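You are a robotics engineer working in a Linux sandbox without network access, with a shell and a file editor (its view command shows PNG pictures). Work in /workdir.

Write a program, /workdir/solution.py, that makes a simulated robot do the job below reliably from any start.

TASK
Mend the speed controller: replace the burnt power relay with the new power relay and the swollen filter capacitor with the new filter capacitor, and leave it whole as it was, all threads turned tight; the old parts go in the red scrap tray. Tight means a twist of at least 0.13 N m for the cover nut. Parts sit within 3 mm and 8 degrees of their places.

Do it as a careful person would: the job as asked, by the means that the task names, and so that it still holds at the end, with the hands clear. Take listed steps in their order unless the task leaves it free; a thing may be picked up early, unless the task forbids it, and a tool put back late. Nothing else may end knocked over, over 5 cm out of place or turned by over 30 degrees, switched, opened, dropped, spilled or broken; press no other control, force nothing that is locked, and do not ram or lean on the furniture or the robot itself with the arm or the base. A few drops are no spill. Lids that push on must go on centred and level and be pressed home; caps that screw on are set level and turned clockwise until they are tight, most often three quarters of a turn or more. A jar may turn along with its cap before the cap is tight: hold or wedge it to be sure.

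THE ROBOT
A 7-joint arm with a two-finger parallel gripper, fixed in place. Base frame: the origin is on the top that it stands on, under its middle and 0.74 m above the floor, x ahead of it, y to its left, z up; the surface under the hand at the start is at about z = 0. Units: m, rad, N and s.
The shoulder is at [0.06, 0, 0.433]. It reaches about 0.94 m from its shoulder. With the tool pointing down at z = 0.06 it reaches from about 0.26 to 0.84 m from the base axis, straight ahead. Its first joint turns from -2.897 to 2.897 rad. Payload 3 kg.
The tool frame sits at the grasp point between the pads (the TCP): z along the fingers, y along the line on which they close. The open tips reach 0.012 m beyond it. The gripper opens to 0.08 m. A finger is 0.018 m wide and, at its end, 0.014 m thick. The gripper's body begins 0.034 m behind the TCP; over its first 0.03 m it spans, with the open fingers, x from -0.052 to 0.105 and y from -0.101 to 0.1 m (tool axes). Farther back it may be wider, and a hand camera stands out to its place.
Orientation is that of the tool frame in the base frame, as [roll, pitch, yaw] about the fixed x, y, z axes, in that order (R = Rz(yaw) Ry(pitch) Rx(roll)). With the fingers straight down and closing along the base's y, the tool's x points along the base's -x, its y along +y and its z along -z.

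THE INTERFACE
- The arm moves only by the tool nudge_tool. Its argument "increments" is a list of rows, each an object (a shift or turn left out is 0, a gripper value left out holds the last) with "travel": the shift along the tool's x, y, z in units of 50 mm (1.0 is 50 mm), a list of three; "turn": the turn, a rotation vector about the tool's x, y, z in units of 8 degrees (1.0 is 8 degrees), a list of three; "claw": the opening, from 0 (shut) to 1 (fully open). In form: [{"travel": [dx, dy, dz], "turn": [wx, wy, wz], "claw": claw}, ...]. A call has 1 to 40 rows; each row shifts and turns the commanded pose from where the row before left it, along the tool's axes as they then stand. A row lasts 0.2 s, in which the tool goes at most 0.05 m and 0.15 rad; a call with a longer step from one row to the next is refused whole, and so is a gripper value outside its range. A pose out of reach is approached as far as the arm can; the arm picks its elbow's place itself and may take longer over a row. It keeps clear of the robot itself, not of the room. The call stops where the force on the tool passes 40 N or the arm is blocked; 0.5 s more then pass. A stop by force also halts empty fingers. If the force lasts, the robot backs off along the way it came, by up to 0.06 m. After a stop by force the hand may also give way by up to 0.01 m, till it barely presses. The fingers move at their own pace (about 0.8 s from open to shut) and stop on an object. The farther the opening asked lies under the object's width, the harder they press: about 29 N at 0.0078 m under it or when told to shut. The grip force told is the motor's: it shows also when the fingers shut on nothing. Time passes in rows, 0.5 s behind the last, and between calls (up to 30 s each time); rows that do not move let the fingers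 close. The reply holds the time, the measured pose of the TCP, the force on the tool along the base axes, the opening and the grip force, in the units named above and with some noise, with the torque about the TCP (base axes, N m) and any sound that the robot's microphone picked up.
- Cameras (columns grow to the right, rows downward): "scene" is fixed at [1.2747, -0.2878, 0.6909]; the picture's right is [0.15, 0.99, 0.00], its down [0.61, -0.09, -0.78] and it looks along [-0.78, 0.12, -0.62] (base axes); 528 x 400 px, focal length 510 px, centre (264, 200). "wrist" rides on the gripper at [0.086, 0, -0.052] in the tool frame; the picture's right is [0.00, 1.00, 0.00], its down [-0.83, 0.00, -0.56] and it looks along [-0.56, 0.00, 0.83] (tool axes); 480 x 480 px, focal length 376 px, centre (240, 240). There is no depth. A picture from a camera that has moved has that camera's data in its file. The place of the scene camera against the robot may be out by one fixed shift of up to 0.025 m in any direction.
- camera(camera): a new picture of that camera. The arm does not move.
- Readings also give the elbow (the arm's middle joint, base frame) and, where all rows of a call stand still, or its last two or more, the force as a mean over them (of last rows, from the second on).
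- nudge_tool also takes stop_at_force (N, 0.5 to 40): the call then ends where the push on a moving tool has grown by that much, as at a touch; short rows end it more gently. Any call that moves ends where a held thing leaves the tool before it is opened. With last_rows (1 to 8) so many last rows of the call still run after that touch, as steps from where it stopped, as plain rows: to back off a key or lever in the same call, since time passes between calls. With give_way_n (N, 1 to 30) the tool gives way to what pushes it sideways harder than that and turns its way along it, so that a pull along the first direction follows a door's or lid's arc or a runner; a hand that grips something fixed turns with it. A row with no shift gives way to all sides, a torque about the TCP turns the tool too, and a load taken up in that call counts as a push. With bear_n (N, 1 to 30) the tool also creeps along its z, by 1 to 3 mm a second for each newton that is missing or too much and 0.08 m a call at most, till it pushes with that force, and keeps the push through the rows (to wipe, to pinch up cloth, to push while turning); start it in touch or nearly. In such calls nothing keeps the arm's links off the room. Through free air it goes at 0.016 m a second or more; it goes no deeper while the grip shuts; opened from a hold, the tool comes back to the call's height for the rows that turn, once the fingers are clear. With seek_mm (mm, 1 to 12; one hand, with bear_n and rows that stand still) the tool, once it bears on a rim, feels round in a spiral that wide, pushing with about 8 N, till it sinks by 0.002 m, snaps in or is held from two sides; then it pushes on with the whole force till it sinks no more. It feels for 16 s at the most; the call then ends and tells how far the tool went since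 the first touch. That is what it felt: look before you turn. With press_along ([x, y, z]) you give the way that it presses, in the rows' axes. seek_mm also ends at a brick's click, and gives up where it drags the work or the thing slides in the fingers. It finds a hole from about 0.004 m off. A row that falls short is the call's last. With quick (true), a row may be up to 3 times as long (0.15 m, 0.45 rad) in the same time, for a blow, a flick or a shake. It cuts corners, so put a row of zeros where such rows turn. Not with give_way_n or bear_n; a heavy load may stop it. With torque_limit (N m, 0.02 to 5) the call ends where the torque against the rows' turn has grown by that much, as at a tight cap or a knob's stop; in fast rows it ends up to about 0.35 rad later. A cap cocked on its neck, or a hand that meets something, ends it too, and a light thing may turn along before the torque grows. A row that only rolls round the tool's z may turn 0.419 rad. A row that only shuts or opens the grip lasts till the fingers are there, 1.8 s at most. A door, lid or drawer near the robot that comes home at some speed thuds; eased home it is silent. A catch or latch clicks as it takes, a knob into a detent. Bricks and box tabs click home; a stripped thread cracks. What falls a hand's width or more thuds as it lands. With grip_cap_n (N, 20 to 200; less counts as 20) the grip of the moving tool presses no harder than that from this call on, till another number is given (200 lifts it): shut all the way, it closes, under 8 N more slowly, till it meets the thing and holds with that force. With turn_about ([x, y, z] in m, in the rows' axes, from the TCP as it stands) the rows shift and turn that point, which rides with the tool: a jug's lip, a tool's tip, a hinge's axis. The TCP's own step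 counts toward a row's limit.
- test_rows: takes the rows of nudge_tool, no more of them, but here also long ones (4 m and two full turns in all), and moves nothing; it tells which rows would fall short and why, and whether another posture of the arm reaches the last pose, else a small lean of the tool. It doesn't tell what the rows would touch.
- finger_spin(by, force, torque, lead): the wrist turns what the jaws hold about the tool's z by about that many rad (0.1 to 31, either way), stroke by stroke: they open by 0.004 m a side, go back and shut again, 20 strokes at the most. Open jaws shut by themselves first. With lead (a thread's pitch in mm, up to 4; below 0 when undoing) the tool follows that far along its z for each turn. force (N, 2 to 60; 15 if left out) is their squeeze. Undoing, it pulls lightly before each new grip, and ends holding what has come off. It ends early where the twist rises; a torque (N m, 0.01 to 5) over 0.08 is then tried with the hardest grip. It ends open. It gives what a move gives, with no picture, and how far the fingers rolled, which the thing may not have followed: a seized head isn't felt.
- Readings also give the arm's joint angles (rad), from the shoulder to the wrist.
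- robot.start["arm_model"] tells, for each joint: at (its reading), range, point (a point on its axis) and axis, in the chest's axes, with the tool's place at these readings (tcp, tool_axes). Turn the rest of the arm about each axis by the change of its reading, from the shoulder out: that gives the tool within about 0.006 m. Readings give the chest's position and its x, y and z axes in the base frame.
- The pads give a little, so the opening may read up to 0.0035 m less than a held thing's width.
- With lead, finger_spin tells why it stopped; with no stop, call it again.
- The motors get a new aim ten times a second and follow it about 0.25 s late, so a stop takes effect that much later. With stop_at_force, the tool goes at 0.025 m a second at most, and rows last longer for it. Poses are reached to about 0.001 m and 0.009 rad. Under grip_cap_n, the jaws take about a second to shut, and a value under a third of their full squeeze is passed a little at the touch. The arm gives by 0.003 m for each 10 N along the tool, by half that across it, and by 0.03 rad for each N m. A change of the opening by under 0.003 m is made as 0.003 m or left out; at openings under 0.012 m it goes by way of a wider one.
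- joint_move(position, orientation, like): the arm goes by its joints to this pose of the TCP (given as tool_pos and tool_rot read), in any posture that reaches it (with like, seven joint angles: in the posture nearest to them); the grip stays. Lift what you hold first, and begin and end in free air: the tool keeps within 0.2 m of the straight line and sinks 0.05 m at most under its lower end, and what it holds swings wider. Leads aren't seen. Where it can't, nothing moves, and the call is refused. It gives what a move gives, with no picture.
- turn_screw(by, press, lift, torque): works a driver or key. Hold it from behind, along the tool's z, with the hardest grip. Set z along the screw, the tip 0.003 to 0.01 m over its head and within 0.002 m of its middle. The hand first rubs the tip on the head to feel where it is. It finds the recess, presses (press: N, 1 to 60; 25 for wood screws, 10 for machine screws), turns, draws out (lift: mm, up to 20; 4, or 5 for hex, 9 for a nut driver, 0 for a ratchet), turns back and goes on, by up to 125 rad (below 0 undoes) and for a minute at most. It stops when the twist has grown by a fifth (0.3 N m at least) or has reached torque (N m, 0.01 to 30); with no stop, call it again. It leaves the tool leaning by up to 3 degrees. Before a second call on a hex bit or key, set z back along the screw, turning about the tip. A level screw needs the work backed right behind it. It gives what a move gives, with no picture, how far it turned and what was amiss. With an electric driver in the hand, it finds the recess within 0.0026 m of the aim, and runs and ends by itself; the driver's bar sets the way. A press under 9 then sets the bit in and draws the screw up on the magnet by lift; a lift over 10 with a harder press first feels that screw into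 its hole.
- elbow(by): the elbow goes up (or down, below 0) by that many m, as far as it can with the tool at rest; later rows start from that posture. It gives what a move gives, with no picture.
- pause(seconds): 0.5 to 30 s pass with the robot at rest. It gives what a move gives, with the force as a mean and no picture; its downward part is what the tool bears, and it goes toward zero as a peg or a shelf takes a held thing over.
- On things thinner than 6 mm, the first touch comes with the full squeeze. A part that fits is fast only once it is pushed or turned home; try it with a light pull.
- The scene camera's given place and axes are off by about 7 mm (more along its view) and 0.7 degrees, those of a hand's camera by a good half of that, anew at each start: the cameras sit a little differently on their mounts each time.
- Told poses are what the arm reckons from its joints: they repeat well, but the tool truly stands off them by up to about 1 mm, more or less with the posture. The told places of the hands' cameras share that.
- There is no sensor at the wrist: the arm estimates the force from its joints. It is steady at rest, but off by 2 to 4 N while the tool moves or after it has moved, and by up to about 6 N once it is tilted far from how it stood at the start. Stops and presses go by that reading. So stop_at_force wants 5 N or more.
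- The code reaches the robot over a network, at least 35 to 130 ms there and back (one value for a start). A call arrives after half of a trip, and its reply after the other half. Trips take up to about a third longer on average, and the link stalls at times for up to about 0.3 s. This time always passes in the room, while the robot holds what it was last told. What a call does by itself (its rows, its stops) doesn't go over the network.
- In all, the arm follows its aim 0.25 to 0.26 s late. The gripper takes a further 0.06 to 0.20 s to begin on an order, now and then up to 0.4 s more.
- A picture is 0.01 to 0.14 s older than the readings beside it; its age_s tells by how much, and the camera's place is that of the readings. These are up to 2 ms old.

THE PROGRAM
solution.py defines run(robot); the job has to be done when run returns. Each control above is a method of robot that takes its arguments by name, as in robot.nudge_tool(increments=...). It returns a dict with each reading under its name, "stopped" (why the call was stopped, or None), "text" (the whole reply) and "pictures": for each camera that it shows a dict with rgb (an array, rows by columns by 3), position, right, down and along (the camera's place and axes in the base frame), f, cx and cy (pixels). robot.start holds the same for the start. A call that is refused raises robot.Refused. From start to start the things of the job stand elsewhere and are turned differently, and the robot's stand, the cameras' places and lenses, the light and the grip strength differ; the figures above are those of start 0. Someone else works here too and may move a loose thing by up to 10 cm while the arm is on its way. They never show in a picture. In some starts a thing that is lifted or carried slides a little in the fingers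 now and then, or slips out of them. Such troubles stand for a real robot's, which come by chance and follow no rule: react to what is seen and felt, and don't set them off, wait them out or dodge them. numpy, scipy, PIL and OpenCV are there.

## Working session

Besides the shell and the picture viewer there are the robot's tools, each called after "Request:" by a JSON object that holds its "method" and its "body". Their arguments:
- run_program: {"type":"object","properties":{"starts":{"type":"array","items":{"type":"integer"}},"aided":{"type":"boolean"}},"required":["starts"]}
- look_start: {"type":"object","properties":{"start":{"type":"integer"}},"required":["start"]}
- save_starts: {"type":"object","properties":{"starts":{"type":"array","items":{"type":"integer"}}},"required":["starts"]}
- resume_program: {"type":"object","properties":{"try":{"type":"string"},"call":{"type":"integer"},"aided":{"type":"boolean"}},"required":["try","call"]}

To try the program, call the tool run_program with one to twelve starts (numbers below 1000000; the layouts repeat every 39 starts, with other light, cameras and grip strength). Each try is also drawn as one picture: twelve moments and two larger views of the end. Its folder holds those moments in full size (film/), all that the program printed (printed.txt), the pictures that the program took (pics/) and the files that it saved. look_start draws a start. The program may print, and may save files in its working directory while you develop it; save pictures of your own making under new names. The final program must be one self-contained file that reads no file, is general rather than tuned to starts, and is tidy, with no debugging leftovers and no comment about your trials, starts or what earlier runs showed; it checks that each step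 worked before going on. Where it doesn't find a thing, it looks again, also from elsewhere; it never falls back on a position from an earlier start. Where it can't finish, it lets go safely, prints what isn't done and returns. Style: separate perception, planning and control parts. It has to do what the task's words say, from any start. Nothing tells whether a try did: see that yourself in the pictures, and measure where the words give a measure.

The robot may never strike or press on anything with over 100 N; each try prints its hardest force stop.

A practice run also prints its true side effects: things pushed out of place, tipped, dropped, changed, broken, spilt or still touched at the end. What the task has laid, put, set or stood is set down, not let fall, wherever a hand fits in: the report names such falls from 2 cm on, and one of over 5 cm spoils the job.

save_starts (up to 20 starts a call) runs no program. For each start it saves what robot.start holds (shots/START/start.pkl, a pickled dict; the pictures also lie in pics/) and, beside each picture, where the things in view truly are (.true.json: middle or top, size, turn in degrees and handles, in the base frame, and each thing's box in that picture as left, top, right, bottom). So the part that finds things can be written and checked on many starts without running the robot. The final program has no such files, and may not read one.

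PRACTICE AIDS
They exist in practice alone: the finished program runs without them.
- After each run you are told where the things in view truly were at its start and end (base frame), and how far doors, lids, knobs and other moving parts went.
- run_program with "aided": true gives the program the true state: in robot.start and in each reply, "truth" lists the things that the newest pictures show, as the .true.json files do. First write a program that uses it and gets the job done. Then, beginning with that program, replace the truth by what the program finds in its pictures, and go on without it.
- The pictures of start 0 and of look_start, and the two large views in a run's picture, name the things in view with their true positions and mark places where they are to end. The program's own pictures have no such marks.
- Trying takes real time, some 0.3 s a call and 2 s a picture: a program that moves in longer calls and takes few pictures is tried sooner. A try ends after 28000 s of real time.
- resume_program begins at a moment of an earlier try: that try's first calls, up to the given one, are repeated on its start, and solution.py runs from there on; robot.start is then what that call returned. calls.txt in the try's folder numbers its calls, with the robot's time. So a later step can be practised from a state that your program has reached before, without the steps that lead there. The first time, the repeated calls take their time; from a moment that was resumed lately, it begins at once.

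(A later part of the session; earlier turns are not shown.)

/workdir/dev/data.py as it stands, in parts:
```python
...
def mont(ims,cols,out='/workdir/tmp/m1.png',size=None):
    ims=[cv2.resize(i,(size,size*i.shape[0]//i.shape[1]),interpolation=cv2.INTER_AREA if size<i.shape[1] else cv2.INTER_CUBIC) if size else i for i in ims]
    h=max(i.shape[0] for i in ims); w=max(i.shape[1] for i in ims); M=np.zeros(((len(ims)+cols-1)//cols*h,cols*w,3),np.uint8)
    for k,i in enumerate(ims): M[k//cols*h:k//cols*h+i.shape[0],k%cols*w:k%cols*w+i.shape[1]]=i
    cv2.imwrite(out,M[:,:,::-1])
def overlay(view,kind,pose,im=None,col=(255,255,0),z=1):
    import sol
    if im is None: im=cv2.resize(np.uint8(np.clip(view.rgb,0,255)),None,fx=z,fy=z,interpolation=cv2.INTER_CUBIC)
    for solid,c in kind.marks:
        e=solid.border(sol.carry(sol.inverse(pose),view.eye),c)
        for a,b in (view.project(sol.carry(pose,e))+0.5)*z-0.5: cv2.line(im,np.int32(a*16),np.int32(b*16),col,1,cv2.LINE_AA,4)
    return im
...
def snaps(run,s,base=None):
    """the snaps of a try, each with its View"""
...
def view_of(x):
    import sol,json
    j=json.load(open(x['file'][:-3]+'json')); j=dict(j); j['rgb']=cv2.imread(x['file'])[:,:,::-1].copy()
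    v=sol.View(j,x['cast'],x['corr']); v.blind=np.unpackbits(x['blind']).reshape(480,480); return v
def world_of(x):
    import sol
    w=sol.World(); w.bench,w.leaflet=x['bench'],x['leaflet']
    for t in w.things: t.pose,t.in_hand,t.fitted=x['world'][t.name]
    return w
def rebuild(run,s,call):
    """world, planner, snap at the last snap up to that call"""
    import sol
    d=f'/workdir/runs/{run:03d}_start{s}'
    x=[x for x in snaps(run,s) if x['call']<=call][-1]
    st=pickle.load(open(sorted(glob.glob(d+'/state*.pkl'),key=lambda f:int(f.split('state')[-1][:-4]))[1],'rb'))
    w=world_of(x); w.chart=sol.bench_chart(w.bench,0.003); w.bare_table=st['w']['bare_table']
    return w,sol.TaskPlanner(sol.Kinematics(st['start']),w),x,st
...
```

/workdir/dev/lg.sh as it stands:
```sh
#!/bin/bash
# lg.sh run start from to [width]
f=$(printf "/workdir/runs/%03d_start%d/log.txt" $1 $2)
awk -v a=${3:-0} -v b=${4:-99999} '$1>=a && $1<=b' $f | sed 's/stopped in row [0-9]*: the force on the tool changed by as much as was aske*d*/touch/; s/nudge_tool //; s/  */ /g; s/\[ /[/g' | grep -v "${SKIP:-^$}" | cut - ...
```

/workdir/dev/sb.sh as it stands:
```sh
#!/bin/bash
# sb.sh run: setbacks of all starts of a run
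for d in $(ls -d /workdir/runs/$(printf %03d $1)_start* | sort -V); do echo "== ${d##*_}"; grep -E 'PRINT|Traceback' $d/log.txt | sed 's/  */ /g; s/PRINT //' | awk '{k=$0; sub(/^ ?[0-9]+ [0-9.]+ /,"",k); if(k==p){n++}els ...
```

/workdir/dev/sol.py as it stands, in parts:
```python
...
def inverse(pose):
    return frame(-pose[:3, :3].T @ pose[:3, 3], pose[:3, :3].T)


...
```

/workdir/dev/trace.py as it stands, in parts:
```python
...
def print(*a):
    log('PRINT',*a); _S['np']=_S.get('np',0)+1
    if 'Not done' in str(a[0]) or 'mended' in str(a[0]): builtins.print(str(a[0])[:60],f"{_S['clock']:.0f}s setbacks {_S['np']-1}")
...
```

Request:
{"method": "run_program", "body": {"starts": [12,13,14,15,16,17,18,19,20,21,22,23], "aided": true}}

```text
start 12: the program ran to its end; ended at 777 s after 430 calls; force stops 0; side effects: none; picture: runs/022_start12/film.png
truly, at the start (base frame, m): vented cover middle [0.704, -0.371, 0.055], turned 135.0 degrees; cover nut middle [0.749, -0.416, 0.083], turned 135.0 degrees; cover nut middle [0.658, -0.326, 0.083], turned 135.0 degrees; new power relay middle [0.644, -0.246, 0.018], turned -161.0 degrees; new filter capacitor middle [0.576, -0.186, 0.019], turned -143.0 degrees; red scrap tray top [0.544, -0.262, 0.012], turned -45.0 degrees; scrap tray middle [0.544, -0.262, 0.019], turned 135.0 degrees
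truly, at the end (base frame, m): vented cover middle [0.53, -0.02, 0.035], turned -155.0 degrees; cover nut middle [0.666, -0.096, 0.007], turned -50.0 degrees; cover nut middle [0.723, -0.152, 0.007], turned -69.0 degrees; new power relay middle [0.644, -0.247, 0.018], turned -164.0 degrees; new filter capacitor middle [0.574, -0.187, 0.019], turned -147.0 degrees; burnt power relay middle [0.564, -0.283, 0.026], turned 150.0 degrees; swollen filter capacitor middle [0.698, -0.339, 0.049], turned 135.0 degrees; red scrap tray top [0.544, -0.262, 0.012], turned -45.0 degrees; scrap tray middle [0.544, -0.262, 0.019], turned 135.0 degrees; speed controller base middle [0.702, -0.371, 0.045], turned 135.0 degrees; repair jig middle [0.71, -0.364, 0.006], turned 135.0 degrees; speed controller leaflet middle [0.52, -0.57, 0.133], turned 123.0 degrees; yellow bench cloth middle [0.252, -0.306, 0.024], its own corners [[0.227, -0.371, 0.002], [0.161, -0.313, 0.021], [0.242, -0.212, 0.014], [0.285, -0.43, 0.001]], 17% lying open
Not done: fit the new relay; scrap the swollen capacitor; fi 776s setbacks 7

start 13: the program ran to its end; ended at 1599 s after 1044 calls; force stops 0; side effects: none; picture: runs/022_start13/film.png
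truly, at the start (base frame, m): vented cover middle [0.81, 0.135, 0.055], turned 180.0 degrees; cover nut middle [0.874, 0.135, 0.083], turned -180.0 degrees; cover nut middle [0.746, 0.135, 0.083], turned -180.0 degrees; new power relay middle [0.654, 0.188, 0.018], turned 175.0 degrees; new filter capacitor middle [0.605, 0.211, 0.023], turned 180.0 degrees; red scrap tray top [0.62, 0.1, 0.012], turned 0.0 degrees; scrap tray middle [0.62, 0.1, 0.019], turned 180.0 degrees
truly, at the end (base frame, m): vented cover middle [0.81, 0.135, 0.055], turned 180.0 degrees; cover nut middle [0.873, 0.134, 0.083], turned 81.0 degrees; cover nut middle [0.745, 0.135, 0.083], turned -91.0 degrees; burnt power relay middle [0.65, 0.1, 0.026], turned 0.0 degrees; swollen filter capacitor middle [0.593, 0.1, 0.029], turned -60.0 degrees; red scrap tray top [0.62, 0.1, 0.012], turned 0.0 degrees; scrap tray middle [0.62, 0.1, 0.019], turned 180.0 degrees; speed controller base middle [0.809, 0.135, 0.045], turned 180.0 degrees; repair jig middle [0.81, 0.145, 0.006], turned 180.0 degrees; speed controller leaflet middle [0.799, -0.147, 0.133], turned 174.0 degrees; yellow bench cloth middle [0.445, -0.138, 0.024], its own corners [[0.473, -0.202, 0.002], [0.385, -0.207, 0.021], [0.371, -0.079, 0.014], [0.556, -0.203, 0.001]], 17% lying open
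The controller is mended. 1599s setbacks 0

start 14: the program ran to its end; ended at 1994 s after 1476 calls; force stops 1, the hardest at 40 N; side effects: none; picture: runs/022_start14/film.png
truly, at the start (base frame, m): vented cover middle [0.336, 0.527, 0.055], turned -135.0 degrees; cover nut middle [0.381, 0.572, 0.083], turned -135.0 degrees; cover nut middle [0.291, 0.481, 0.083], turned -135.0 degrees; new power relay middle [0.453, 0.57, 0.018], turned 67.0 degrees; new filter capacitor middle [0.143, 0.457, 0.019], turned -40.0 degrees; red scrap tray top [0.226, 0.368, 0.012], turned 45.0 degrees; scrap tray middle [0.226, 0.368, 0.019], turned -135.0 degrees; speed controller base middle [0.336, 0.527, 0.045], turned -135.0 degrees; repair jig middle [0.329, 0.534, 0.006], turned -135.0 degrees; yellow bench cloth middle [0.27, 0.075, 0.024], its own corners [[0.336, 0.05, 0.002], [0.277, -0.016, 0.021], [0.177, 0.065, 0.014], [0.395, 0.108, 0.001]], 17% lying open
truly, at the end (base frame, m): vented cover middle [0.336, 0.524, 0.055], turned -136.0 degrees; cover nut middle [0.382, 0.569, 0.083], turned -175.0 degrees; cover nut middle [0.29, 0.48, 0.083], turned 158.0 degrees; burnt power relay middle [0.206, 0.344, 0.026], turned -121.0 degrees; swollen filter capacitor middle [0.247, 0.387, 0.029], turned 180.0 degrees; red scrap tray top [0.226, 0.366, 0.012], turned 45.0 degrees; scrap tray middle [0.226, 0.366, 0.019], turned -135.0 degrees; speed controller base middle [0.336, 0.524, 0.045], turned -136.0 degrees; repair jig middle [0.329, 0.532, 0.006], turned -135.0 degrees; speed controller leaflet middle [0.522, 0.318, 0.133], turned -131.0 degrees; yellow bench cloth middle [0.27, 0.075, 0.024], its own corners [[0.336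, 0.05, 0.002], [0.277, -0.016, 0.021], [0.177, 0.065, 0.014], [0.395, 0.108, 0.001]], 17% lying open
The controller is mended. 1994s setbacks 2

start 15: the program ran to its end; ended at 428 s after 303 calls; force stops 0; side effects: none; picture: runs/022_start15/film.png
truly, at the start (base frame, m): vented cover middle [0.66, 0.035, 0.055], turned 180.0 degrees; cover nut middle [0.724, 0.035, 0.083], turned -180.0 degrees; cover nut middle [0.596, 0.035, 0.083], turned -180.0 degrees; new power relay middle [0.792, 0.069, 0.018], turned 81.0 degrees; new filter capacitor middle [0.477, 0.137, 0.019], turned -99.0 degrees; red scrap tray top [0.47, 0.0, 0.012], turned 0.0 degrees; yellow bench cloth middle [0.295, -0.238, 0.024], its own corners [[0.323, -0.302, 0.002], [0.235, -0.307, 0.021], [0.221, -0.179, 0.014], [0.406, -0.303, 0.001]], 17% lying open; speed controller leaflet middle [0.659, -0.24, 0.133], turned 180.0 degrees; scrap tray middle [0.47, 0.0, 0.019], turned 180.0 degrees
truly, at the end (base frame, m): vented cover middle [0.608, 0.08, 0.065], turned -157.0 degrees; cover nut middle [0.702, 0.205, 0.007], turned -37.0 degrees; cover nut middle [0.601, 0.206, 0.007], turned -35.0 degrees; new power relay middle [0.792, 0.069, 0.018], turned 81.0 degrees; new filter capacitor middle [0.477, 0.139, 0.019], turned 89.0 degrees; red scrap tray top [0.47, -0.003, 0.012], turned -2.0 degrees; scrap tray middle [0.47, -0.003, 0.019], turned 178.0 degrees; speed controller base middle [0.661, 0.036, 0.045], turned 180.0 degrees; repair jig middle [0.66, 0.045, 0.006], turned -180.0 degrees
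Not done: scrap the burnt relay; fit the new relay; scrap th 428s setbacks 9

start 16: the program ran to its end; ended at 4588 s after 3892 calls; force stops 0; side effects: none; picture: runs/022_start16/film.png
truly, at the start (base frame, m): vented cover middle [0.371, 0.562, 0.055], turned -135.0 degrees; cover nut middle [0.417, 0.607, 0.083], turned -135.0 degrees; cover nut middle [0.326, 0.517, 0.083], turned -135.0 degrees; new power relay middle [0.243, 0.497, 0.018], turned -177.0 degrees; new filter capacitor middle [0.159, 0.497, 0.019], turned -47.0 degrees; red scrap tray top [0.262, 0.403, 0.012], turned 45.0 degrees; scrap tray middle [0.262, 0.403, 0.019], turned -135.0 degrees
truly, at the end (base frame, m): vented cover middle [0.371, 0.564, 0.055], turned -136.0 degrees; cover nut middle [0.416, 0.608, 0.083], turned -105.0 degrees; cover nut middle [0.325, 0.519, 0.083], turned 13.0 degrees; burnt power relay middle [0.282, 0.425, 0.026], turned -120.0 degrees; swollen filter capacitor middle [0.239, 0.383, 0.029], turned 179.0 degrees; red scrap tray top [0.26, 0.405, 0.012], turned 45.0 degrees; scrap tray middle [0.26, 0.405, 0.019], turned -135.0 degrees; speed controller base middle [0.37, 0.564, 0.045], turned -135.0 degrees; repair jig middle [0.363, 0.57, 0.006], turned -135.0 degrees; speed controller leaflet middle [0.52, 0.378, 0.133], turned -137.0 degrees; yellow bench cloth middle [0.306, 0.111, 0.024], its own corners [[0.372, 0.085, 0.002], [0.313, 0.02, 0.021], [0.212, 0.101, 0.014], [0.431, 0.143, 0.001]], 17% lying open
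The controller is mended. 4588s setbacks 9

start 17: the program ran to its end; ended at 1505 s after 1126 calls; force stops 0; side effects: none; picture: runs/022_start17/film.png
truly, at the start (base frame, m): vented cover middle [0.371, 0.491, 0.055], turned -135.0 degrees; cover nut middle [0.417, 0.537, 0.083], turned -135.0 degrees; cover nut middle [0.326, 0.446, 0.083], turned -135.0 degrees; new power relay middle [0.244, 0.521, 0.018], turned 16.0 degrees; new filter capacitor middle [0.138, 0.428, 0.019], turned -57.0 degrees; red scrap tray top [0.23, 0.353, 0.012], turned 117.0 degrees; speed controller leaflet middle [0.548, 0.274, 0.133], turned -141.0 degrees; speed controller base middle [0.371, 0.491, 0.045], turned -135.0 degrees; repair jig middle [0.364, 0.498, 0.006], turned -135.0 degrees; scrap tray middle [0.23, 0.353, 0.019], turned -63.0 degrees; yellow bench cloth middle [0.306, 0.04, 0.024], its own corners [[0.371, 0.015, 0.002], [0.313, -0.051, 0.021], [0.212, 0.03, 0.014], [0.431, 0.073, 0.001]], 17% lying open
truly, at the end (base frame, m): vented cover middle [0.371, 0.493, 0.055], turned -136.0 degrees; burnt power relay middle [0.242, 0.328, 0.026], turned -90.0 degrees; swollen filter capacitor middle [0.217, 0.381, 0.029], turned -120.0 degrees; red scrap tray top [0.229, 0.354, 0.012], turned 117.0 degrees; scrap tray middle [0.229, 0.354, 0.019], turned -63.0 degrees; speed controller base middle [0.371, 0.492, 0.045], turned -135.0 degrees; repair jig middle [0.364, 0.499, 0.006], turned -135.0 degrees; speed controller leaflet middle [0.548, 0.274, 0.133], turned -141.0 degrees; yellow bench cloth middle [0.306, 0.04, 0.024], its own corners [[0.371, 0.015, 0.002], [0.313, -0.051, 0.021], [0.212, 0.03, 0.014], [0.431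, 0.073, 0.001]], 17% lying open
The controller is mended. 1505s setbacks 0

start 18: the program ran to its end; ended at 1880 s after 1291 calls; force stops 0; side effects: none; picture: runs/022_start18/film.png
truly, at the start (base frame, m): vented cover middle [0.704, -0.371, 0.055], turned 135.0 degrees; cover nut middle [0.749, -0.416, 0.083], turned 135.0 degrees; cover nut middle [0.658, -0.326, 0.083], turned 135.0 degrees; new power relay middle [0.79, -0.248, 0.01], turned 59.0 degrees; new filter capacitor middle [0.618, -0.131, 0.019], turned -144.0 degrees; red scrap tray top [0.541, -0.234, 0.012], turned 130.0 degrees; yellow bench cloth middle [0.252, -0.306, 0.024], its own corners [[0.227, -0.371, 0.002], [0.161, -0.313, 0.021], [0.242, -0.212, 0.014], [0.285, -0.43, 0.001]], 17% lying open; speed controller leaflet middle [0.535, -0.57, 0.133], turned 135.0 degrees; scrap tray middle [0.541, -0.234, 0.019], turned -50.0 degrees
truly, at the end (base frame, m): vented cover middle [0.704, -0.373, 0.055], turned 135.0 degrees; cover nut middle [0.748, -0.418, 0.083], turned 70.0 degrees; cover nut middle [0.658, -0.327, 0.083], turned 9.0 degrees; burnt power relay middle [0.561, -0.257, 0.026], turned -60.0 degrees; swollen filter capacitor middle [0.522, -0.212, 0.029], turned -90.0 degrees; red scrap tray top [0.541, -0.235, 0.012], turned 130.0 degrees; scrap tray middle [0.541, -0.235, 0.019], turned -50.0 degrees; speed controller base middle [0.703, -0.373, 0.045], turned 135.0 degrees; repair jig middle [0.711, -0.366, 0.006], turned 135.0 degrees; yellow bench cloth middle [0.252, -0.306, 0.024], its own corners [[0.227, -0.371, 0.002], [0.161, -0.313, 0.021], [0.242, -0.212, 0.014], [0.285, -0.43, 0.001]], 17% lying open; speed controller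 leaflet middle [0.535, -0.57, 0.133], turned 135.0 degrees
The controller is mended. 1880s setbacks 0

start 19: the program ran to its end; ended at 1442 s after 1024 calls; force stops 0; side effects: none; picture: runs/022_start19/film.png
truly, at the start (base frame, m): vented cover middle [0.583, 0.35, 0.055], turned -135.0 degrees; cover nut middle [0.629, 0.395, 0.083], turned -135.0 degrees; cover nut middle [0.538, 0.305, 0.083], turned -135.0 degrees; new power relay middle [0.68, 0.46, 0.018], turned 156.0 degrees; new filter capacitor middle [0.264, 0.288, 0.011], turned -170.0 degrees; red scrap tray top [0.474, 0.191, 0.012], turned 45.0 degrees; scrap tray middle [0.474, 0.191, 0.019], turned -135.0 degrees; speed controller base middle [0.583, 0.35, 0.045], turned -135.0 degrees; repair jig middle [0.576, 0.357, 0.006], turned -135.0 degrees; speed controller leaflet middle [0.798, 0.15, 0.133], turned -148.0 degrees
truly, at the end (base frame, m): vented cover middle [0.584, 0.351, 0.055], turned -135.0 degrees; cover nut middle [0.629, 0.396, 0.083], turned -166.0 degrees; cover nut middle [0.538, 0.306, 0.083], turned -81.0 degrees; burnt power relay middle [0.494, 0.213, 0.026], turned -120.0 degrees; swollen filter capacitor middle [0.451, 0.17, 0.029], turned 180.0 degrees; red scrap tray top [0.474, 0.192, 0.012], turned 45.0 degrees; scrap tray middle [0.474, 0.192, 0.019], turned -135.0 degrees; speed controller base middle [0.584, 0.351, 0.045], turned -135.0 degrees; repair jig middle [0.576, 0.358, 0.006], turned -135.0 degrees; yellow bench cloth middle [0.518, -0.101, 0.024], its own corners [[0.584, -0.127, 0.002], [0.525, -0.193, 0.021], [0.424, -0.112, 0.014], [0.643, -0.069, 0.001]], 17% lying open; speed controller leaflet middle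 [0.798, 0.15, 0.133], turned -148.0 degrees
The controller is mended. 1442s setbacks 0

start 20: the program ran to its end; ended at 650 s after 370 calls; force stops 0; side effects: none; picture: runs/022_start20/film.png
truly, at the start (base frame, m): vented cover middle [0.407, 0.527, 0.055], turned -135.0 degrees; cover nut middle [0.452, 0.572, 0.083], turned -135.0 degrees; cover nut middle [0.361, 0.481, 0.083], turned -135.0 degrees; new power relay middle [0.286, 0.471, 0.018], turned -83.0 degrees; new filter capacitor middle [0.186, 0.466, 0.019], turned -49.0 degrees; red scrap tray top [0.297, 0.368, 0.012], turned 45.0 degrees; speed controller leaflet middle [0.601, 0.372, 0.133], turned -132.0 degrees; yellow bench cloth middle [0.341, 0.075, 0.024], its own corners [[0.407, 0.05, 0.002], [0.348, -0.016, 0.021], [0.248, 0.065, 0.014], [0.466, 0.108, 0.001]], 17% lying open; scrap tray middle [0.297, 0.368, 0.019], turned -135.0 degrees
truly, at the end (base frame, m): vented cover middle [0.534, 0.623, 0.043], turned -45.0 degrees; cover nut middle [0.3, 0.661, 0.007], turned -99.0 degrees; cover nut middle [0.244, 0.605, 0.007], turned -96.0 degrees; new power relay middle [0.288, 0.469, 0.018], turned -85.0 degrees; new filter capacitor middle [0.187, 0.467, 0.019], turned 53.0 degrees; burnt power relay middle [0.318, 0.389, 0.026], turned -120.0 degrees; swollen filter capacitor middle [0.374, 0.521, 0.049], turned -135.0 degrees; red scrap tray top [0.297, 0.367, 0.012], turned 45.0 degrees; scrap tray middle [0.297, 0.367, 0.019], turned -135.0 degrees; speed controller base middle [0.406, 0.526, 0.045], turned -135.0 degrees; repair jig middle [0.399, 0.533, 0.006], turned -135.0 degrees; speed controller leaflet middle [0.601, 0.372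, 0.133], turned -132.0 degrees; yellow bench cloth middle [0.341, 0.075, 0.024], its own corners [[0.407, 0.05, 0.002], [0.348, -0.016, 0.021], [0.248, 0.065, 0.014], [0.466, 0.108, 0.001]], 17% lying open
Not done: fit the new relay; scrap the swollen capacitor; fi 650s setbacks 7

start 21: the program ran to its end; ended at 769 s after 442 calls; force stops 0; side effects: none; picture: runs/022_start21/film.png
truly, at the start (base frame, m): vented cover middle [0.407, 0.668, 0.055], turned -135.0 degrees; cover nut middle [0.452, 0.713, 0.083], turned -135.0 degrees; cover nut middle [0.361, 0.623, 0.083], turned -135.0 degrees; new power relay middle [0.455, 0.574, 0.018], turned 70.0 degrees; new filter capacitor middle [0.147, 0.689, 0.011], turned 105.0 degrees; red scrap tray top [0.241, 0.539, 0.012], turned -1.0 degrees; yellow bench cloth middle [0.341, 0.217, 0.024], its own corners [[0.407, 0.191, 0.002], [0.348, 0.126, 0.021], [0.248, 0.207, 0.014], [0.466, 0.249, 0.001]], 17% lying open; scrap tray middle [0.241, 0.539, 0.019], turned 179.0 degrees; speed controller leaflet middle [0.589, 0.451, 0.133], turned -138.0 degrees
truly, at the end (base frame, m): vented cover middle [0.048, 0.491, 0.035], turned 115.0 degrees; cover nut middle [0.244, 0.633, 0.015], turned 156.0 degrees; cover nut middle [0.359, 0.521, 0.015], turned 21.0 degrees; new power relay middle [0.456, 0.574, 0.018], turned 70.0 degrees; new filter capacitor middle [0.147, 0.689, 0.011], turned 105.0 degrees; burnt power relay middle [0.273, 0.539, 0.026], turned 1.0 degrees; swollen filter capacitor middle [0.375, 0.664, 0.049], turned -135.0 degrees; red scrap tray top [0.241, 0.539, 0.012], turned -1.0 degrees; speed controller base middle [0.408, 0.668, 0.045], turned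 -135.0 degrees; speed controller leaflet middle [0.589, 0.451, 0.133], turned -138.0 degrees; repair jig middle [0.4, 0.675, 0.006], turned -135.0 degrees; scrap tray middle [0.241, 0.539, 0.019], turned 179.0 degrees; yellow bench cloth middle [0.341, 0.217, 0.024], its own corners [[0.407, 0.191, 0.002], [0.348, 0.126, 0.021], [0.248, 0.207, 0.014], [0.466, 0.249, 0.001]], 17% lying open
Not done: fit the new relay; scrap the swollen capacitor; fi 769s setbacks 7

start 22: the program ran to its end; ended at 1461 s after 1049 calls; force stops 0; side effects: none; picture: runs/022_start22/film.png
truly, at the start (base frame, m): vented cover middle [0.336, 0.668, 0.055], turned -135.0 degrees; cover nut middle [0.381, 0.713, 0.083], turned -135.0 degrees; cover nut middle [0.291, 0.623, 0.083], turned -135.0 degrees; new power relay middle [0.209, 0.707, 0.018], turned 23.0 degrees; new filter capacitor middle [0.091, 0.588, 0.019], turned -52.0 degrees; red scrap tray top [0.19, 0.53, 0.012], turned 163.0 degrees; scrap tray middle [0.19, 0.53, 0.019], turned -17.0 degrees; speed controller leaflet middle [0.529, 0.461, 0.133], turned -123.0 degrees; yellow bench cloth middle [0.27, 0.217, 0.024], its own corners [[0.336, 0.191, 0.002], [0.277, 0.126, 0.021], [0.177, 0.207, 0.014], [0.395, 0.25, 0.001]], 17% lying open; speed controller base middle [0.336, 0.668, 0.045], turned -135.0 degrees; repair jig middle [0.329, 0.675, 0.006], turned -135.0 degrees
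truly, at the end (base frame, m): vented cover middle [0.336, 0.67, 0.055], turned -136.0 degrees; cover nut middle [0.382, 0.714, 0.083], turned 52.0 degrees; cover nut middle [0.291, 0.624, 0.083], turned 91.0 degrees; burnt power relay middle [0.162, 0.542, 0.026], turned -30.0 degrees; swollen filter capacitor middle [0.219, 0.523, 0.029], turned -63.0 degrees; red scrap tray top [0.19, 0.532, 0.012], turned 163.0 degrees; scrap tray middle [0.19, 0.532, 0.019], turned -17.0 degrees; speed controller base middle [0.336, 0.669, 0.045], turned -135.0 degrees; repair jig middle [0.329, 0.676, 0.006], turned -135.0 degrees; speed controller leaflet middle [0.529, 0.461, 0.133], turned -123.0 degrees; yellow bench cloth middle [0.27, 0.217, 0.024], its own corners [[0.336, 0.191, 0.002], [0.277, 0.126, 0.021], [0.177, 0.207, 0.014], [0.395, 0.25, 0.001]], 17% lying open
The controller is mended. 1461s setbacks 0

start 23: the program ran to its end; ended at 597 s after 332 calls; force stops 0; side effects: none; picture: runs/022_start23/film.png
truly, at the start (base frame, m): vented cover middle [0.704, -0.371, 0.055], turned 135.0 degrees; cover nut middle [0.749, -0.416, 0.083], turned 135.0 degrees; cover nut middle [0.658, -0.326, 0.083], turned 135.0 degrees; new power relay middle [0.777, -0.243, 0.014], turned 42.0 degrees; new filter capacitor middle [0.634, -0.162, 0.019], turned -173.0 degrees; red scrap tray top [0.536, -0.266, 0.012], turned -9.0 degrees; yellow bench cloth middle [0.252, -0.306, 0.024], its own corners [[0.227, -0.371, 0.002], [0.161, -0.313, 0.021], [0.242, -0.212, 0.014], [0.285, -0.43, 0.001]], 17% lying open; scrap tray middle [0.536, -0.266, 0.019], turned 171.0 degrees; speed controller leaflet middle [0.537, -0.56, 0.133],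 turned 136.0 degrees; speed controller base middle [0.704, -0.371, 0.045], turned 135.0 degrees; repair jig middle [0.711, -0.364, 0.006], turned 135.0 degrees
truly, at the end (base frame, m): vented cover middle [0.542, -0.024, 0.035], turned -155.0 degrees; cover nut middle [0.725, -0.153, 0.007], turned -161.0 degrees; new power relay middle [0.78, -0.243, 0.014], turned 44.0 degrees; swollen filter capacitor middle [0.699, -0.339, 0.049], turned 135.0 degrees; repair jig middle [0.711, -0.364, 0.006], turned 135.0 degrees; speed controller base middle [0.704, -0.372, 0.045], turned 135.0 degrees; scrap tray middle [0.536, -0.266, 0.019], turned 171.0 degrees; speed controller leaflet middle [0.537, -0.56, 0.133], turned 136.0 degrees
Not done: fit the new relay; scrap the swollen capacitor; fi 597s setbacks 7
```

```bash
cd /workdir/dev; ./sb.sh 22; python slides.py 22
```

```text
== start12
300 fit the new relay: the jaws missed the new relay x7
430 Not done: fit the new relay; scrap the swollen capacitor; fi
== start13
== start14
876 tighten the first nut: the first nut does not come tight
971 tighten the first nut: the hand was stopped at the nut (stopped in row 8: the force on the tool passed its lim
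== start15
177 take off the cover: the cover slipped out of the fingers
206 take off the cover: something is in the way to the cover
228 scrap the burnt relay: the hand finds no way to move the burnt relay x7
303 Not done: scrap the burnt relay; fit the new relay; scrap th
== start16
500 put the cover back: the cover does not go down
938 tighten the first nut: the first nut does not come tight x2
1926 tighten the second nut: the second nut does not come tight x6
== start17
== start18
== start19
== start20
235 fit the new relay: the jaws missed the new relay x7
370 Not done: fit the new relay; scrap the swollen capacitor; fi
== start21
283 fit the new relay: the new relay is not where it was x7
442 Not done: fit the new relay; scrap the swollen capacitor; fi
== start22
== start23
300 fit the new relay: the hand gets to no place for the new relay x7
332 Not done: fit the new relay; scrap the swollen capacitor; fi
start12 f43.1 n4 
start13 f45.9 n12 
start14 f24.8 n14 238 new relay slid[ 2.8 -0.6 -0.7] 3s
start15 f29.4 n3 175 cover slid[-2.8  1.1 -0.1] 4s | 176 OUT cover joint_move z0.1242 6s
start16 f38.2 n14 504 cover slid[-0.1  0.   4.2] 29s | 554 cover slid[-0.4  0.3  5.7] 13s
start17 f41.0 n14 
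start18 f43.0 n13 
start19 f24.1 n14 402 new capacitor slid[1.5 0.  5.1] 3s | 405 new capacitor slid[-0.6  0.   2.8] 8s
start20 f37.9 n4 
start21 f35.3 n4 
start22 f31.0 n12 
start23 f36.7 n5 300 new relay slid[-3.7 -1.1 -1.2] 3s
```

```bash
cd /workdir/dev; ./lg.sh 22 12 275 345 170; echo; ./lg.sh 22 20 215 258 170; echo; ./lg.sh 22 21 265 310 200;  echo; ./lg.sh 22 23 275 310 170
```

```text
 277 518.7 measure_load [-0.5 -0. 10. ] pitch0.3 m0.93 burnt relay [160.2 34.4 61.3] up0 yaw15 err[0. 0.4 -0.7] t1
 279 522.6 ! touch F [0.4, 0.5, -0.4] z 0.0352 o 0.0192
 279 522.6 lower left -0.9 off[-0.5 0.1] F[0.4 0.5 -0.4]
 280 523.9 release [161. 34.8 35.1] up180 yaw15
 281 525.3 STEP fit the new relay
 281 525.3 plug_in new relay
 281 525.3 take_upright new relay
 281 525.3 inspect new relay
 291 540.5 = new relay [130.8 -47.6 18. ] up90 yaw63 err[-0.4 -0. 0. ] t90
 291 540.5 lay_better new relay
 291 540.5 pick new relay
 296 550.9 recheck new relay [131. -47.2 18. ] up90 yaw64 err[-0.8 -0.2 0. ] t90 m1.0
 299 556.1 lower left -0.1 off[0. 0.2] F[1.6 1.2 0.1]
 300 557.6 PRINT fit the new relay: the jaws missed the new relay
 300 557.6 let_go
 303 561.7 plug_in new relay
 303 561.7 take_upright new relay
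 303 561.7 inspect new relay
 313 577.2 = new relay [130.4 -46.7 18. ] up90 yaw64 err[-0.7 -0.9 0. ] t90
 313 577.2 lay_better new relay
 313 577.2 pick new relay
 317 586.0 recheck new relay [130.6 -46.4 18. ] up90 yaw63 err[-1.1 -1. 0. ] t90 m0.99
 320 591.5 lower left -0.2 off[-0.4 -0.4] F[1.6 -0.3 0. ]
 321 593.5 PRINT fit the new relay: the jaws missed the new relay
 321 593.5 let_go
 324 598.1 plug_in new relay
 324 598.1 take_upright new relay
 324 598.1 inspect new relay
 334 613.4 = new relay [130.5 -46.6 18. ] up90 yaw64 err[-0.9 -1. 0. ] t90
 334 613.4 lay_better new relay
 334 613.4 pick new relay
 338 621.9 recheck new relay [130.7 -46.6 18. ] up90 yaw63 err[-1. -0.9 0. ] t90 m0.99
 341 627.2 lower left -0.3 off[-0.2 -0.4] F[1.1 0.2 0.5]
 342 628.6 PRINT fit the new relay: the jaws missed the new relay
 342 628.6 let_go
 345 632.7 plug_in new relay
 345 632.7 take_upright new relay
 345 632.7 inspect new relay

 215 379.7 ! touch F [0.7, -0.8, 2.5] z 0.036 o 0.0193
 215 379.7 lower left -0.9 off[0.1 0. ] F[0.7 -0.8 2.5]
 216 380.9 release [160.7 34.7 36. ] up178 yaw15
 217 382.4 STEP fit the new relay
 217 382.4 plug_in new relay
 217 382.4 take_upright new relay
 217 382.4 inspect new relay
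 227 399.3 = new relay [125.5 -45.5 18. ] up90 yaw52 err[-0.8 -0.3 0. ] t90
 227 399.3 lay_better new relay
 227 399.3 pick new relay
 231 407.4 recheck new relay [125.3 -45.5 18. ] up90 yaw53 err[-0.7 -0.2 0. ] t90 m1.0
 234 412.7 lower left 0.1 off[0.2 -0. ] F[0.4 -0.2 3.3]
 235 413.9 PRINT fit the new relay: the jaws missed the new relay
 235 413.9 let_go
 238 418.1 plug_in new relay
 238 418.1 take_upright new relay
 238 418.1 inspect new relay
 248 433.9 = new relay [125.3 -45.1 18. ] up90 yaw52 err[-0.4 -0.4 -0. ] t90
 248 433.9 lay_better new relay
 248 433.9 pick new relay
 253 444.8 recheck new relay [125.8 -44.7 18. ] up90 yaw52 err[-0.5 -1.1 -0. ] t90 m0.99
 256 450.0 lower left 0.1 off[0.1 0.3] F[0.1 -0.3 1.9]
 257 451.4 PRINT fit the new relay: the jaws missed the new relay
 257 451.4 let_go

 266 505.9 ! touch F [-0.7, 0.6, 0.9] z 0.0352 o 0.0195
 266 505.9 lower left -0.1 off[0.2 0.7] F[-0.7 0.6 0.9]
 267 507.0 release [186.6 -3.1 35.2] up172 yaw136
 268 508.4 STEP fit the new relay
 268 508.4 plug_in new relay
 268 508.4 take_upright new relay
 268 508.4 inspect new relay
 279 524.1 = new relay [31.7 101.4 18. ] up90 yaw-155 err[1.1 0.1 -0. ] t90
 279 524.1 lay_better new relay
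 279 524.1 pick new relay
 283 531.3 PRINT fit the new relay: the new relay is not where it was
 283 531.3 let_go
 286 535.2 plug_in new relay
 286 535.2 take_upright new relay
 286 535.2 inspect new relay
 296 547.2 take_stock cover [379.6 -130. 28. ] up0 yaw-110 err[-0.7 1.7 0. ] t0 | scrap tray [208.7 -25.7 19. ] up0 yaw134 err[1. 0.3 0. ] t0 | first nut [139.2 70. 14.5] up0 yaw45 err[-0.2 -0.5 -0.5]
 305 562.4 = new relay [31.6 101.9 18. ] up90 yaw-155 err[1.5 -0.1 0. ] t90
 305 562.4 lay_better new relay
 305 562.4 pick new relay
 309 570.4 PRINT fit the new relay: the new relay is not where it was
 309 570.4 let_go

 275 526.1 measure_load [-0.4 -0.6 12.3] pitch0.2 m0.87 burnt relay [169.3 27.6 58.2] up0 yaw45 err[0.2 -0.6 -0.8] t0
 277 530.2 ! touch F [-3.0, -1.5, 0.9] z 0.038 o 0.0193
 277 530.2 lower left -0.3 off[0.3 -0.1] F[-3. -1.5 0.9]
 278 531.4 release [170.4 27.9 38.2] up180 yaw45
 279 532.9 STEP fit the new relay
 279 532.9 plug_in new relay
 279 532.9 take_upright new relay
 279 532.9 inspect new relay
 289 546.2 = new relay [38.6 -142. 14.4] up92 yaw-90 err[-0.3 -1.2 0.4] t90
 289 546.2 lay_better new relay
 289 546.2 pick new relay
 293 552.2 recheck new relay [38.9 -140.1 14.4] up92 yaw-90 err[-1.9 -2.2 0.4] t90 m0.77
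 296 557.9 lower left -1.0 off[0.6 -0.1] F[-0.6 -2.2 1. ]
 297 559.3 grip o0.0277 f36.7 tilt2 askew0 planned[0.4 0.6 5.5]
 300 562.2 measure_load [-3.3 -0.5 4.3] pitch124.0 m0.97 new relay [37.8 -143.9 50.8] up93 yaw-90 err[-0.4 -0.3 0.8] t93
 300 562.2 put_down
 300 562.2 PRINT fit the new relay: the hand gets to no place for the new relay
 300 562.2 let_go
 304 566.5 measure_load [-3.5 -0.5 4.3] pitch125.4 m0.97 new relay [37.5 -144.1 126. ] up93 yaw-90 err[-0.1 -0.5 0. ] t93
 304 566.5 put_down
 304 566.5 PRINT fit the new relay: the hand gets to no place for the new relay
 304 566.5 let_go
 308 570.1 measure_load [-3.7 -0.6 4.4] pitch129.9 m0.96 new relay [37.6 -144.4 154.6] up93 yaw-90 err[0.1 -0.2 -0.4] t93
 308 570.1 put_down
 308 570.1 PRINT fit the new relay: the hand gets to no place for the new relay
 308 570.1 let_go
```

```bash
cd /workdir/dev; cat > t13.py <<'E'
from data import *
from sol import *
np.set_printoptions(precision=1,suppress=True)
ims=[]
for s,cs in ((12,(291,296)),(20,(227,231)),(21,(279,283)),(23,(293,300))):
    S=snaps(22,s)
    for c in cs:
        x=[x for x in S if x['call']<=c][-1]; v=view_of(x); w=world_of(x); t=w.new_relay
        pose=t.pose if t.in_hand is None else x['tool']@t.in_hand
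        ims.append(cv2.resize(overlay(v,t.kind,pose),(380,380)))
mont(ims,4)
for s,c in ((12,296),(20,231),(21,283),(23,293)):
    w,P,x,st=rebuild(22,s,c); t=w.new_relay
    print(s,'tool',(inverse(w.bench)@x['tool'])[:3].round(2).tolist(),'open',x['opening']); print('   relay axes',(inverse(w.bench)@t.pose)[:3,:3].T.round(2).tolist(),'in tool',(inverse(x['tool'])@t.pose)[:3,:3].T.round(2).tolist())
E
python t13.py; sed -n 296,302p ../runs/022_start12/calls.txt | cut -c1-200
```

```text
12 tool [[0.81, 0.58, -0.09, 0.13], [0.58, -0.82, -0.06, -0.05], [-0.1, 0.0, -0.99, 0.08]] open 0.054
   relay axes [[0.45, 0.89, -0.0], [0.0, 0.0, 1.0], [0.89, -0.45, -0.0]] in tool [[0.88, -0.47, -0.09], [-0.1, 0.0, -0.99], [0.47, 0.88, -0.05]]
20 tool [[-0.91, -0.41, 0.0, 0.13], [-0.41, 0.91, 0.0, -0.05], [-0.0, -0.0, -1.0, 0.08]] open 0.054
   relay axes [[0.62, 0.79, -0.0], [0.0, -0.0, 1.0], [0.79, -0.62, -0.0]] in tool [[-0.88, 0.47, 0.0], [-0.0, -0.0, -1.0], [-0.47, -0.88, 0.0]]
21 tool [[0.41, -0.91, 0.06, 0.03], [-0.9, -0.42, -0.13, 0.1], [0.14, 0.0, -0.99, 0.08]] open 0.044
   relay axes [[-0.91, -0.42, -0.0], [-0.0, 0.0, 1.0], [-0.42, 0.91, -0.0]] in tool [[-0.0, 1.0, 0.0], [0.14, 0.0, -0.99], [-0.99, -0.0, -0.14]]
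23 tool [[0.01, 1.0, 0.04, 0.04], [1.0, -0.01, 0.04, -0.14], [0.04, 0.04, -1.0, 0.08]] open 0.0439
   relay axes [[0.0, -0.95, -0.31], [-0.04, -0.31, 0.95], [-1.0, 0.01, -0.04]] in tool [[-0.96, 0.0, 0.28], [-0.28, 0.0, -0.96], [-0.0, -1.0, -0.0]]
296 551.0 s camera
297 551.9 s nudge_tool
298 554.7 s nudge_tool
299 556.1 s nudge_tool
300 557.6 s nudge_tool
301 558.6 s nudge_tool
302 559.6 s nudge_tool
```

View /workdir/tmp/m1.png

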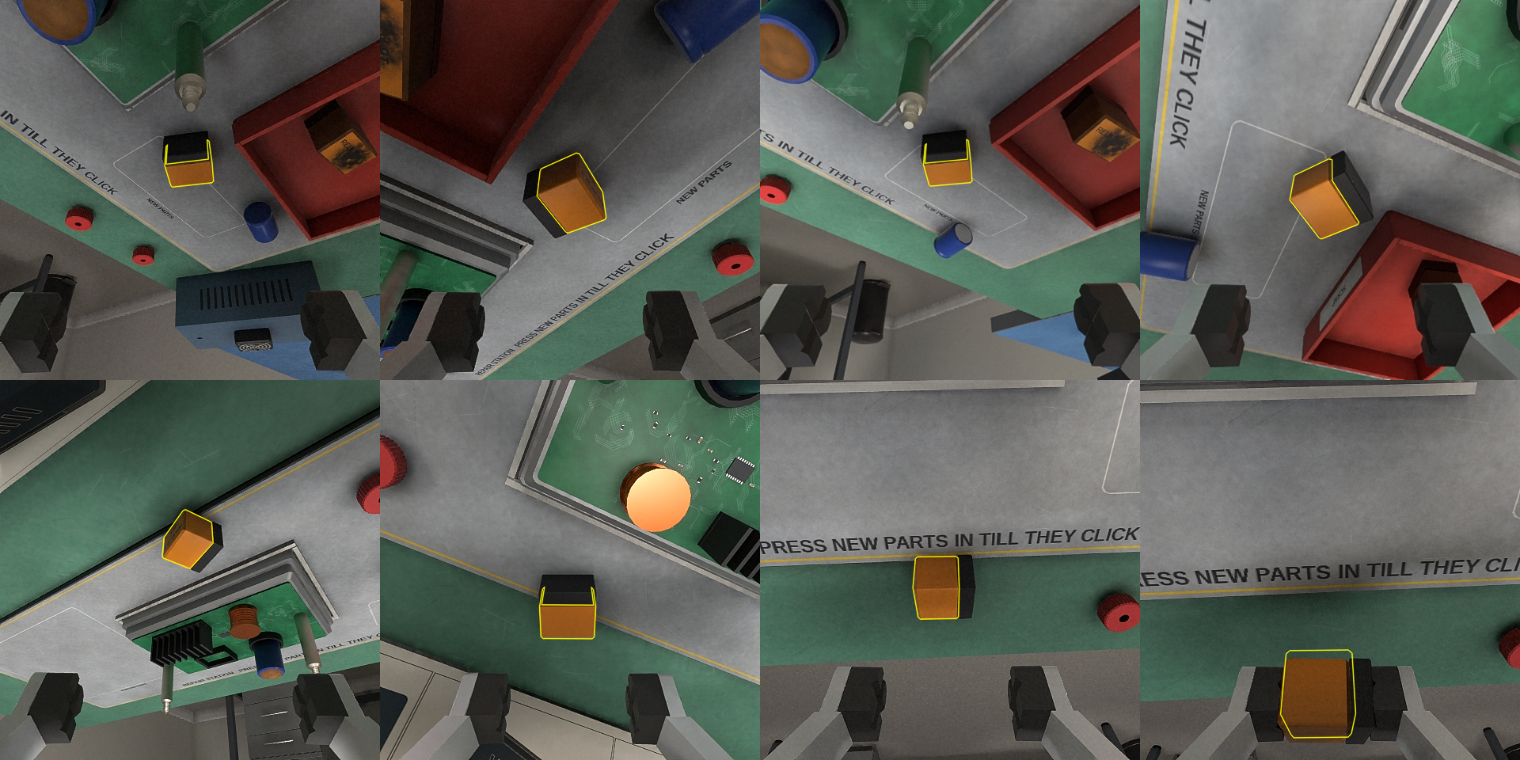

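```bash
cd /workdir/dev; ./lg.sh 22 15 165 232 190; echo; ./lg.sh 22 16 478 565 170 | head -70
```

```text
 168 301.0 recheck cover [-0.9 -0.6 48. ] up0 yaw-0 err[0.4 -0.9 0. ] t0 m0.97
 171 305.9 lower left -0.4 off[-0.3 -0.2] F[0.1 1.7 -2.1]
 172 307.0 grip o0.0399 f29.4 tilt-8 askew0 planned[5.3 -0.3 41.2]
 175 310.7 measure_load [2.5 0.8 41.1] pitch-6.5 m0.57 cover [1.3 0.1 119.9] up2 yaw0 err[-1.6 -2.6 -0.1] t0
 175 310.7 put_down
 176 312.5 ! joint_move the held thing left the tool; the commanded pose is now the measured o F [-1.5, -0.6, -0.1] z 0.1242 o 0.0
 177 313.4 PRINT take off the cover: the cover slipped out of the fingers
 177 313.4 let_go
 180 316.6 inspect cover
 190 327.4 take_stock cover [52. -43.4 53.9] up27 yaw24 err[0.3 -0.1 -4.9] t31 | scrap tray [189.7 34.9 19. ] up0 yaw-0 err[0.8 2.9 -0. ] t0 | first nut [60.1 -169.9 6.5] up0 yaw30 err[-0.3 
 199 338.3 = cover [46. -46.1 45.5] up16 yaw24 err[7. 1.4 -12.7] t31
 199 338.3 pick cover
 203 343.0 recheck cover [44.8 -46.5 45.5] up16 yaw24 err[8.2 1.8 -12.7] t31 m0.19
 205 346.1 ! touch F [0.3, 1.4, 0.2] z 0.1112 o 0.056
 206 347.1 ! touch F [1.1, 0.8, 0.2] z 0.1112 o 0.0563
 206 347.1 lower left 25.3 off[0.3 -0.6] F[1.1 0.8 0.2]
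 206 347.1 PRINT take off the cover: something is in the way to the cover
 206 347.1 let_go
 209 350.6 inspect cover
 219 361.2 = cover [400. -54. 28.] up0 yaw90 err[-347.4 9.1 -30. ] t31
 219 361.2 STEP scrap the burnt relay
 228 369.2 take_stock cover [50.8 -41.9 52.4] up25 yaw23 err[0.7 -0.8 -6.2] t31 | scrap tray [189.7 34.9 19. ] up0 yaw-0 err[0.8 2.9 -0. ] t0 | first nut [60.1 -169.9 6.5] up0 yaw30 err[-0.3
 228 369.2 PRINT scrap the burnt relay: the hand finds no way to move the burnt relay
 228 369.2 let_go

 479 732.5 recheck cover [370.5 -120.2 28. ] up0 yaw-110 err[-0.1 -0.2 0. ] t0 m0.9
 482 737.4 lower left 0.2 off[0.2 -0.1] F[-1.8 -0.1 -1. ]
 483 739.1 grip o0.0397 f38.1 tilt0 askew0 planned[0.1 -0.3 42.1]
 486 741.6 measure_load [-0.6 0.1 41.5] pitch0.6 m0.71 cover [370.6 -119.2 62.9] up1 yaw-110 err[0.6 -1. -0.1] t0
 491 752.3 measure_load [-0.8 0.4 41.7] pitch0.9 m0.80 cover [0.3 -0.3 123. ] up0 yaw-0 err[0.5 -0.2 -0. ] t0
 494 757.3 lower left -0.1 off[0.5 0.2] F[-0.2 1.6 -3.3]
 499 763.6 ! touch F [-0.5, 1.3, -1.8] z 0.0943 o 0.0397
 500 765.1 ! touch F [-0.3, 1.4, -3.2] z 0.0942 o 0.0397
 500 765.1 lower left 4.5 off[0.3 0.2] F[-0.3 1.4 -3.2]
 500 765.1 PRINT put the cover back: the cover does not go down
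 500 765.1 let_go
 504 768.5 measure_load [-0.9 0.4 45.9] pitch0.9 m0.74 cover [0.6 -0.1 113.4] up0 yaw0 err[-0.6 0.5 0.4] t0
 504 768.5 put_down
 509 779.8 measure_load [-1. 0.2 45.8] pitch1.0 m0.64 cover [370.2 -119.4 63. ] up0 yaw-110 err[0.7 -0.5 0. ] t1
 511 783.5 ! touch F [-1.0, -0.3, -4.2] z 0.0746 o 0.0397
 511 783.5 lower left 0.8 off[0.3 0. ] F[-1. -0.3 -4.2]
 512 784.6 release [370.1 -120.1 74.6] up179 yaw-110
 523 798.4 take_stock cover [370. -119.9 28. ] up0 yaw-110 err[0.5 -0. -0. ] t0 | scrap tray [190.2 35.9 19. ] up0 yaw-0 err[-0.2 -0.1 0. ] t0 | first nut [60. -169.5 6.5
 523 798.4 refit_cover
 529 812.1 measure_fixture [0.1 0.2 31.4] up0 yaw-0 moved [0.1 -0.2 -0.6] m0.88
 529 812.1 take_upright cover
 529 812.1 inspect cover
 538 824.1 = cover [370.3 -120.6 28. ] up0 yaw-110 err[-0.3 0.4 0. ] t0
 538 824.1 pick cover
 542 828.1 recheck cover [370.1 -119.9 28. ] up0 yaw-110 err[0.4 0. 0. ] t0 m0.88
 545 833.1 lower left -0.5 off[0. -0.] F[-0.9 0.5 -0.2]
 546 834.4 grip o0.0397 f37.9 tilt0 askew0 planned[-0.4 -0. 41.6]
 549 836.9 measure_load [-0.5 0.2 40.9] pitch0.7 m0.68 cover [370.1 -119. 63.6] up1 yaw-110 err[1. -0.5 0.6] t0
 554 847.6 measure_load [-0.9 0.5 46.6] pitch0.9 m0.73 cover [-0.6 -0.1 117.8] up0 yaw0 err[0.3 0.2 -0.2] t0
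 557 852.6 lower left 0.0 off[0.6 -0. ] F[-0.3 0.2 -2.2]
 563 860.1 lower left 0.2 off[-0.2 0.6] F[0.3 -2.9 4. ]
 564 861.7 release [0. -0.2 95. ] up179 yaw-0
 565 863.5 STEP tighten the first nut
 565 863.5 start_nut first nut
 565 863.5 strokes tilt0 span3.6
 565 863.5 take_upright first nut
 565 863.5 inspect first nut
```

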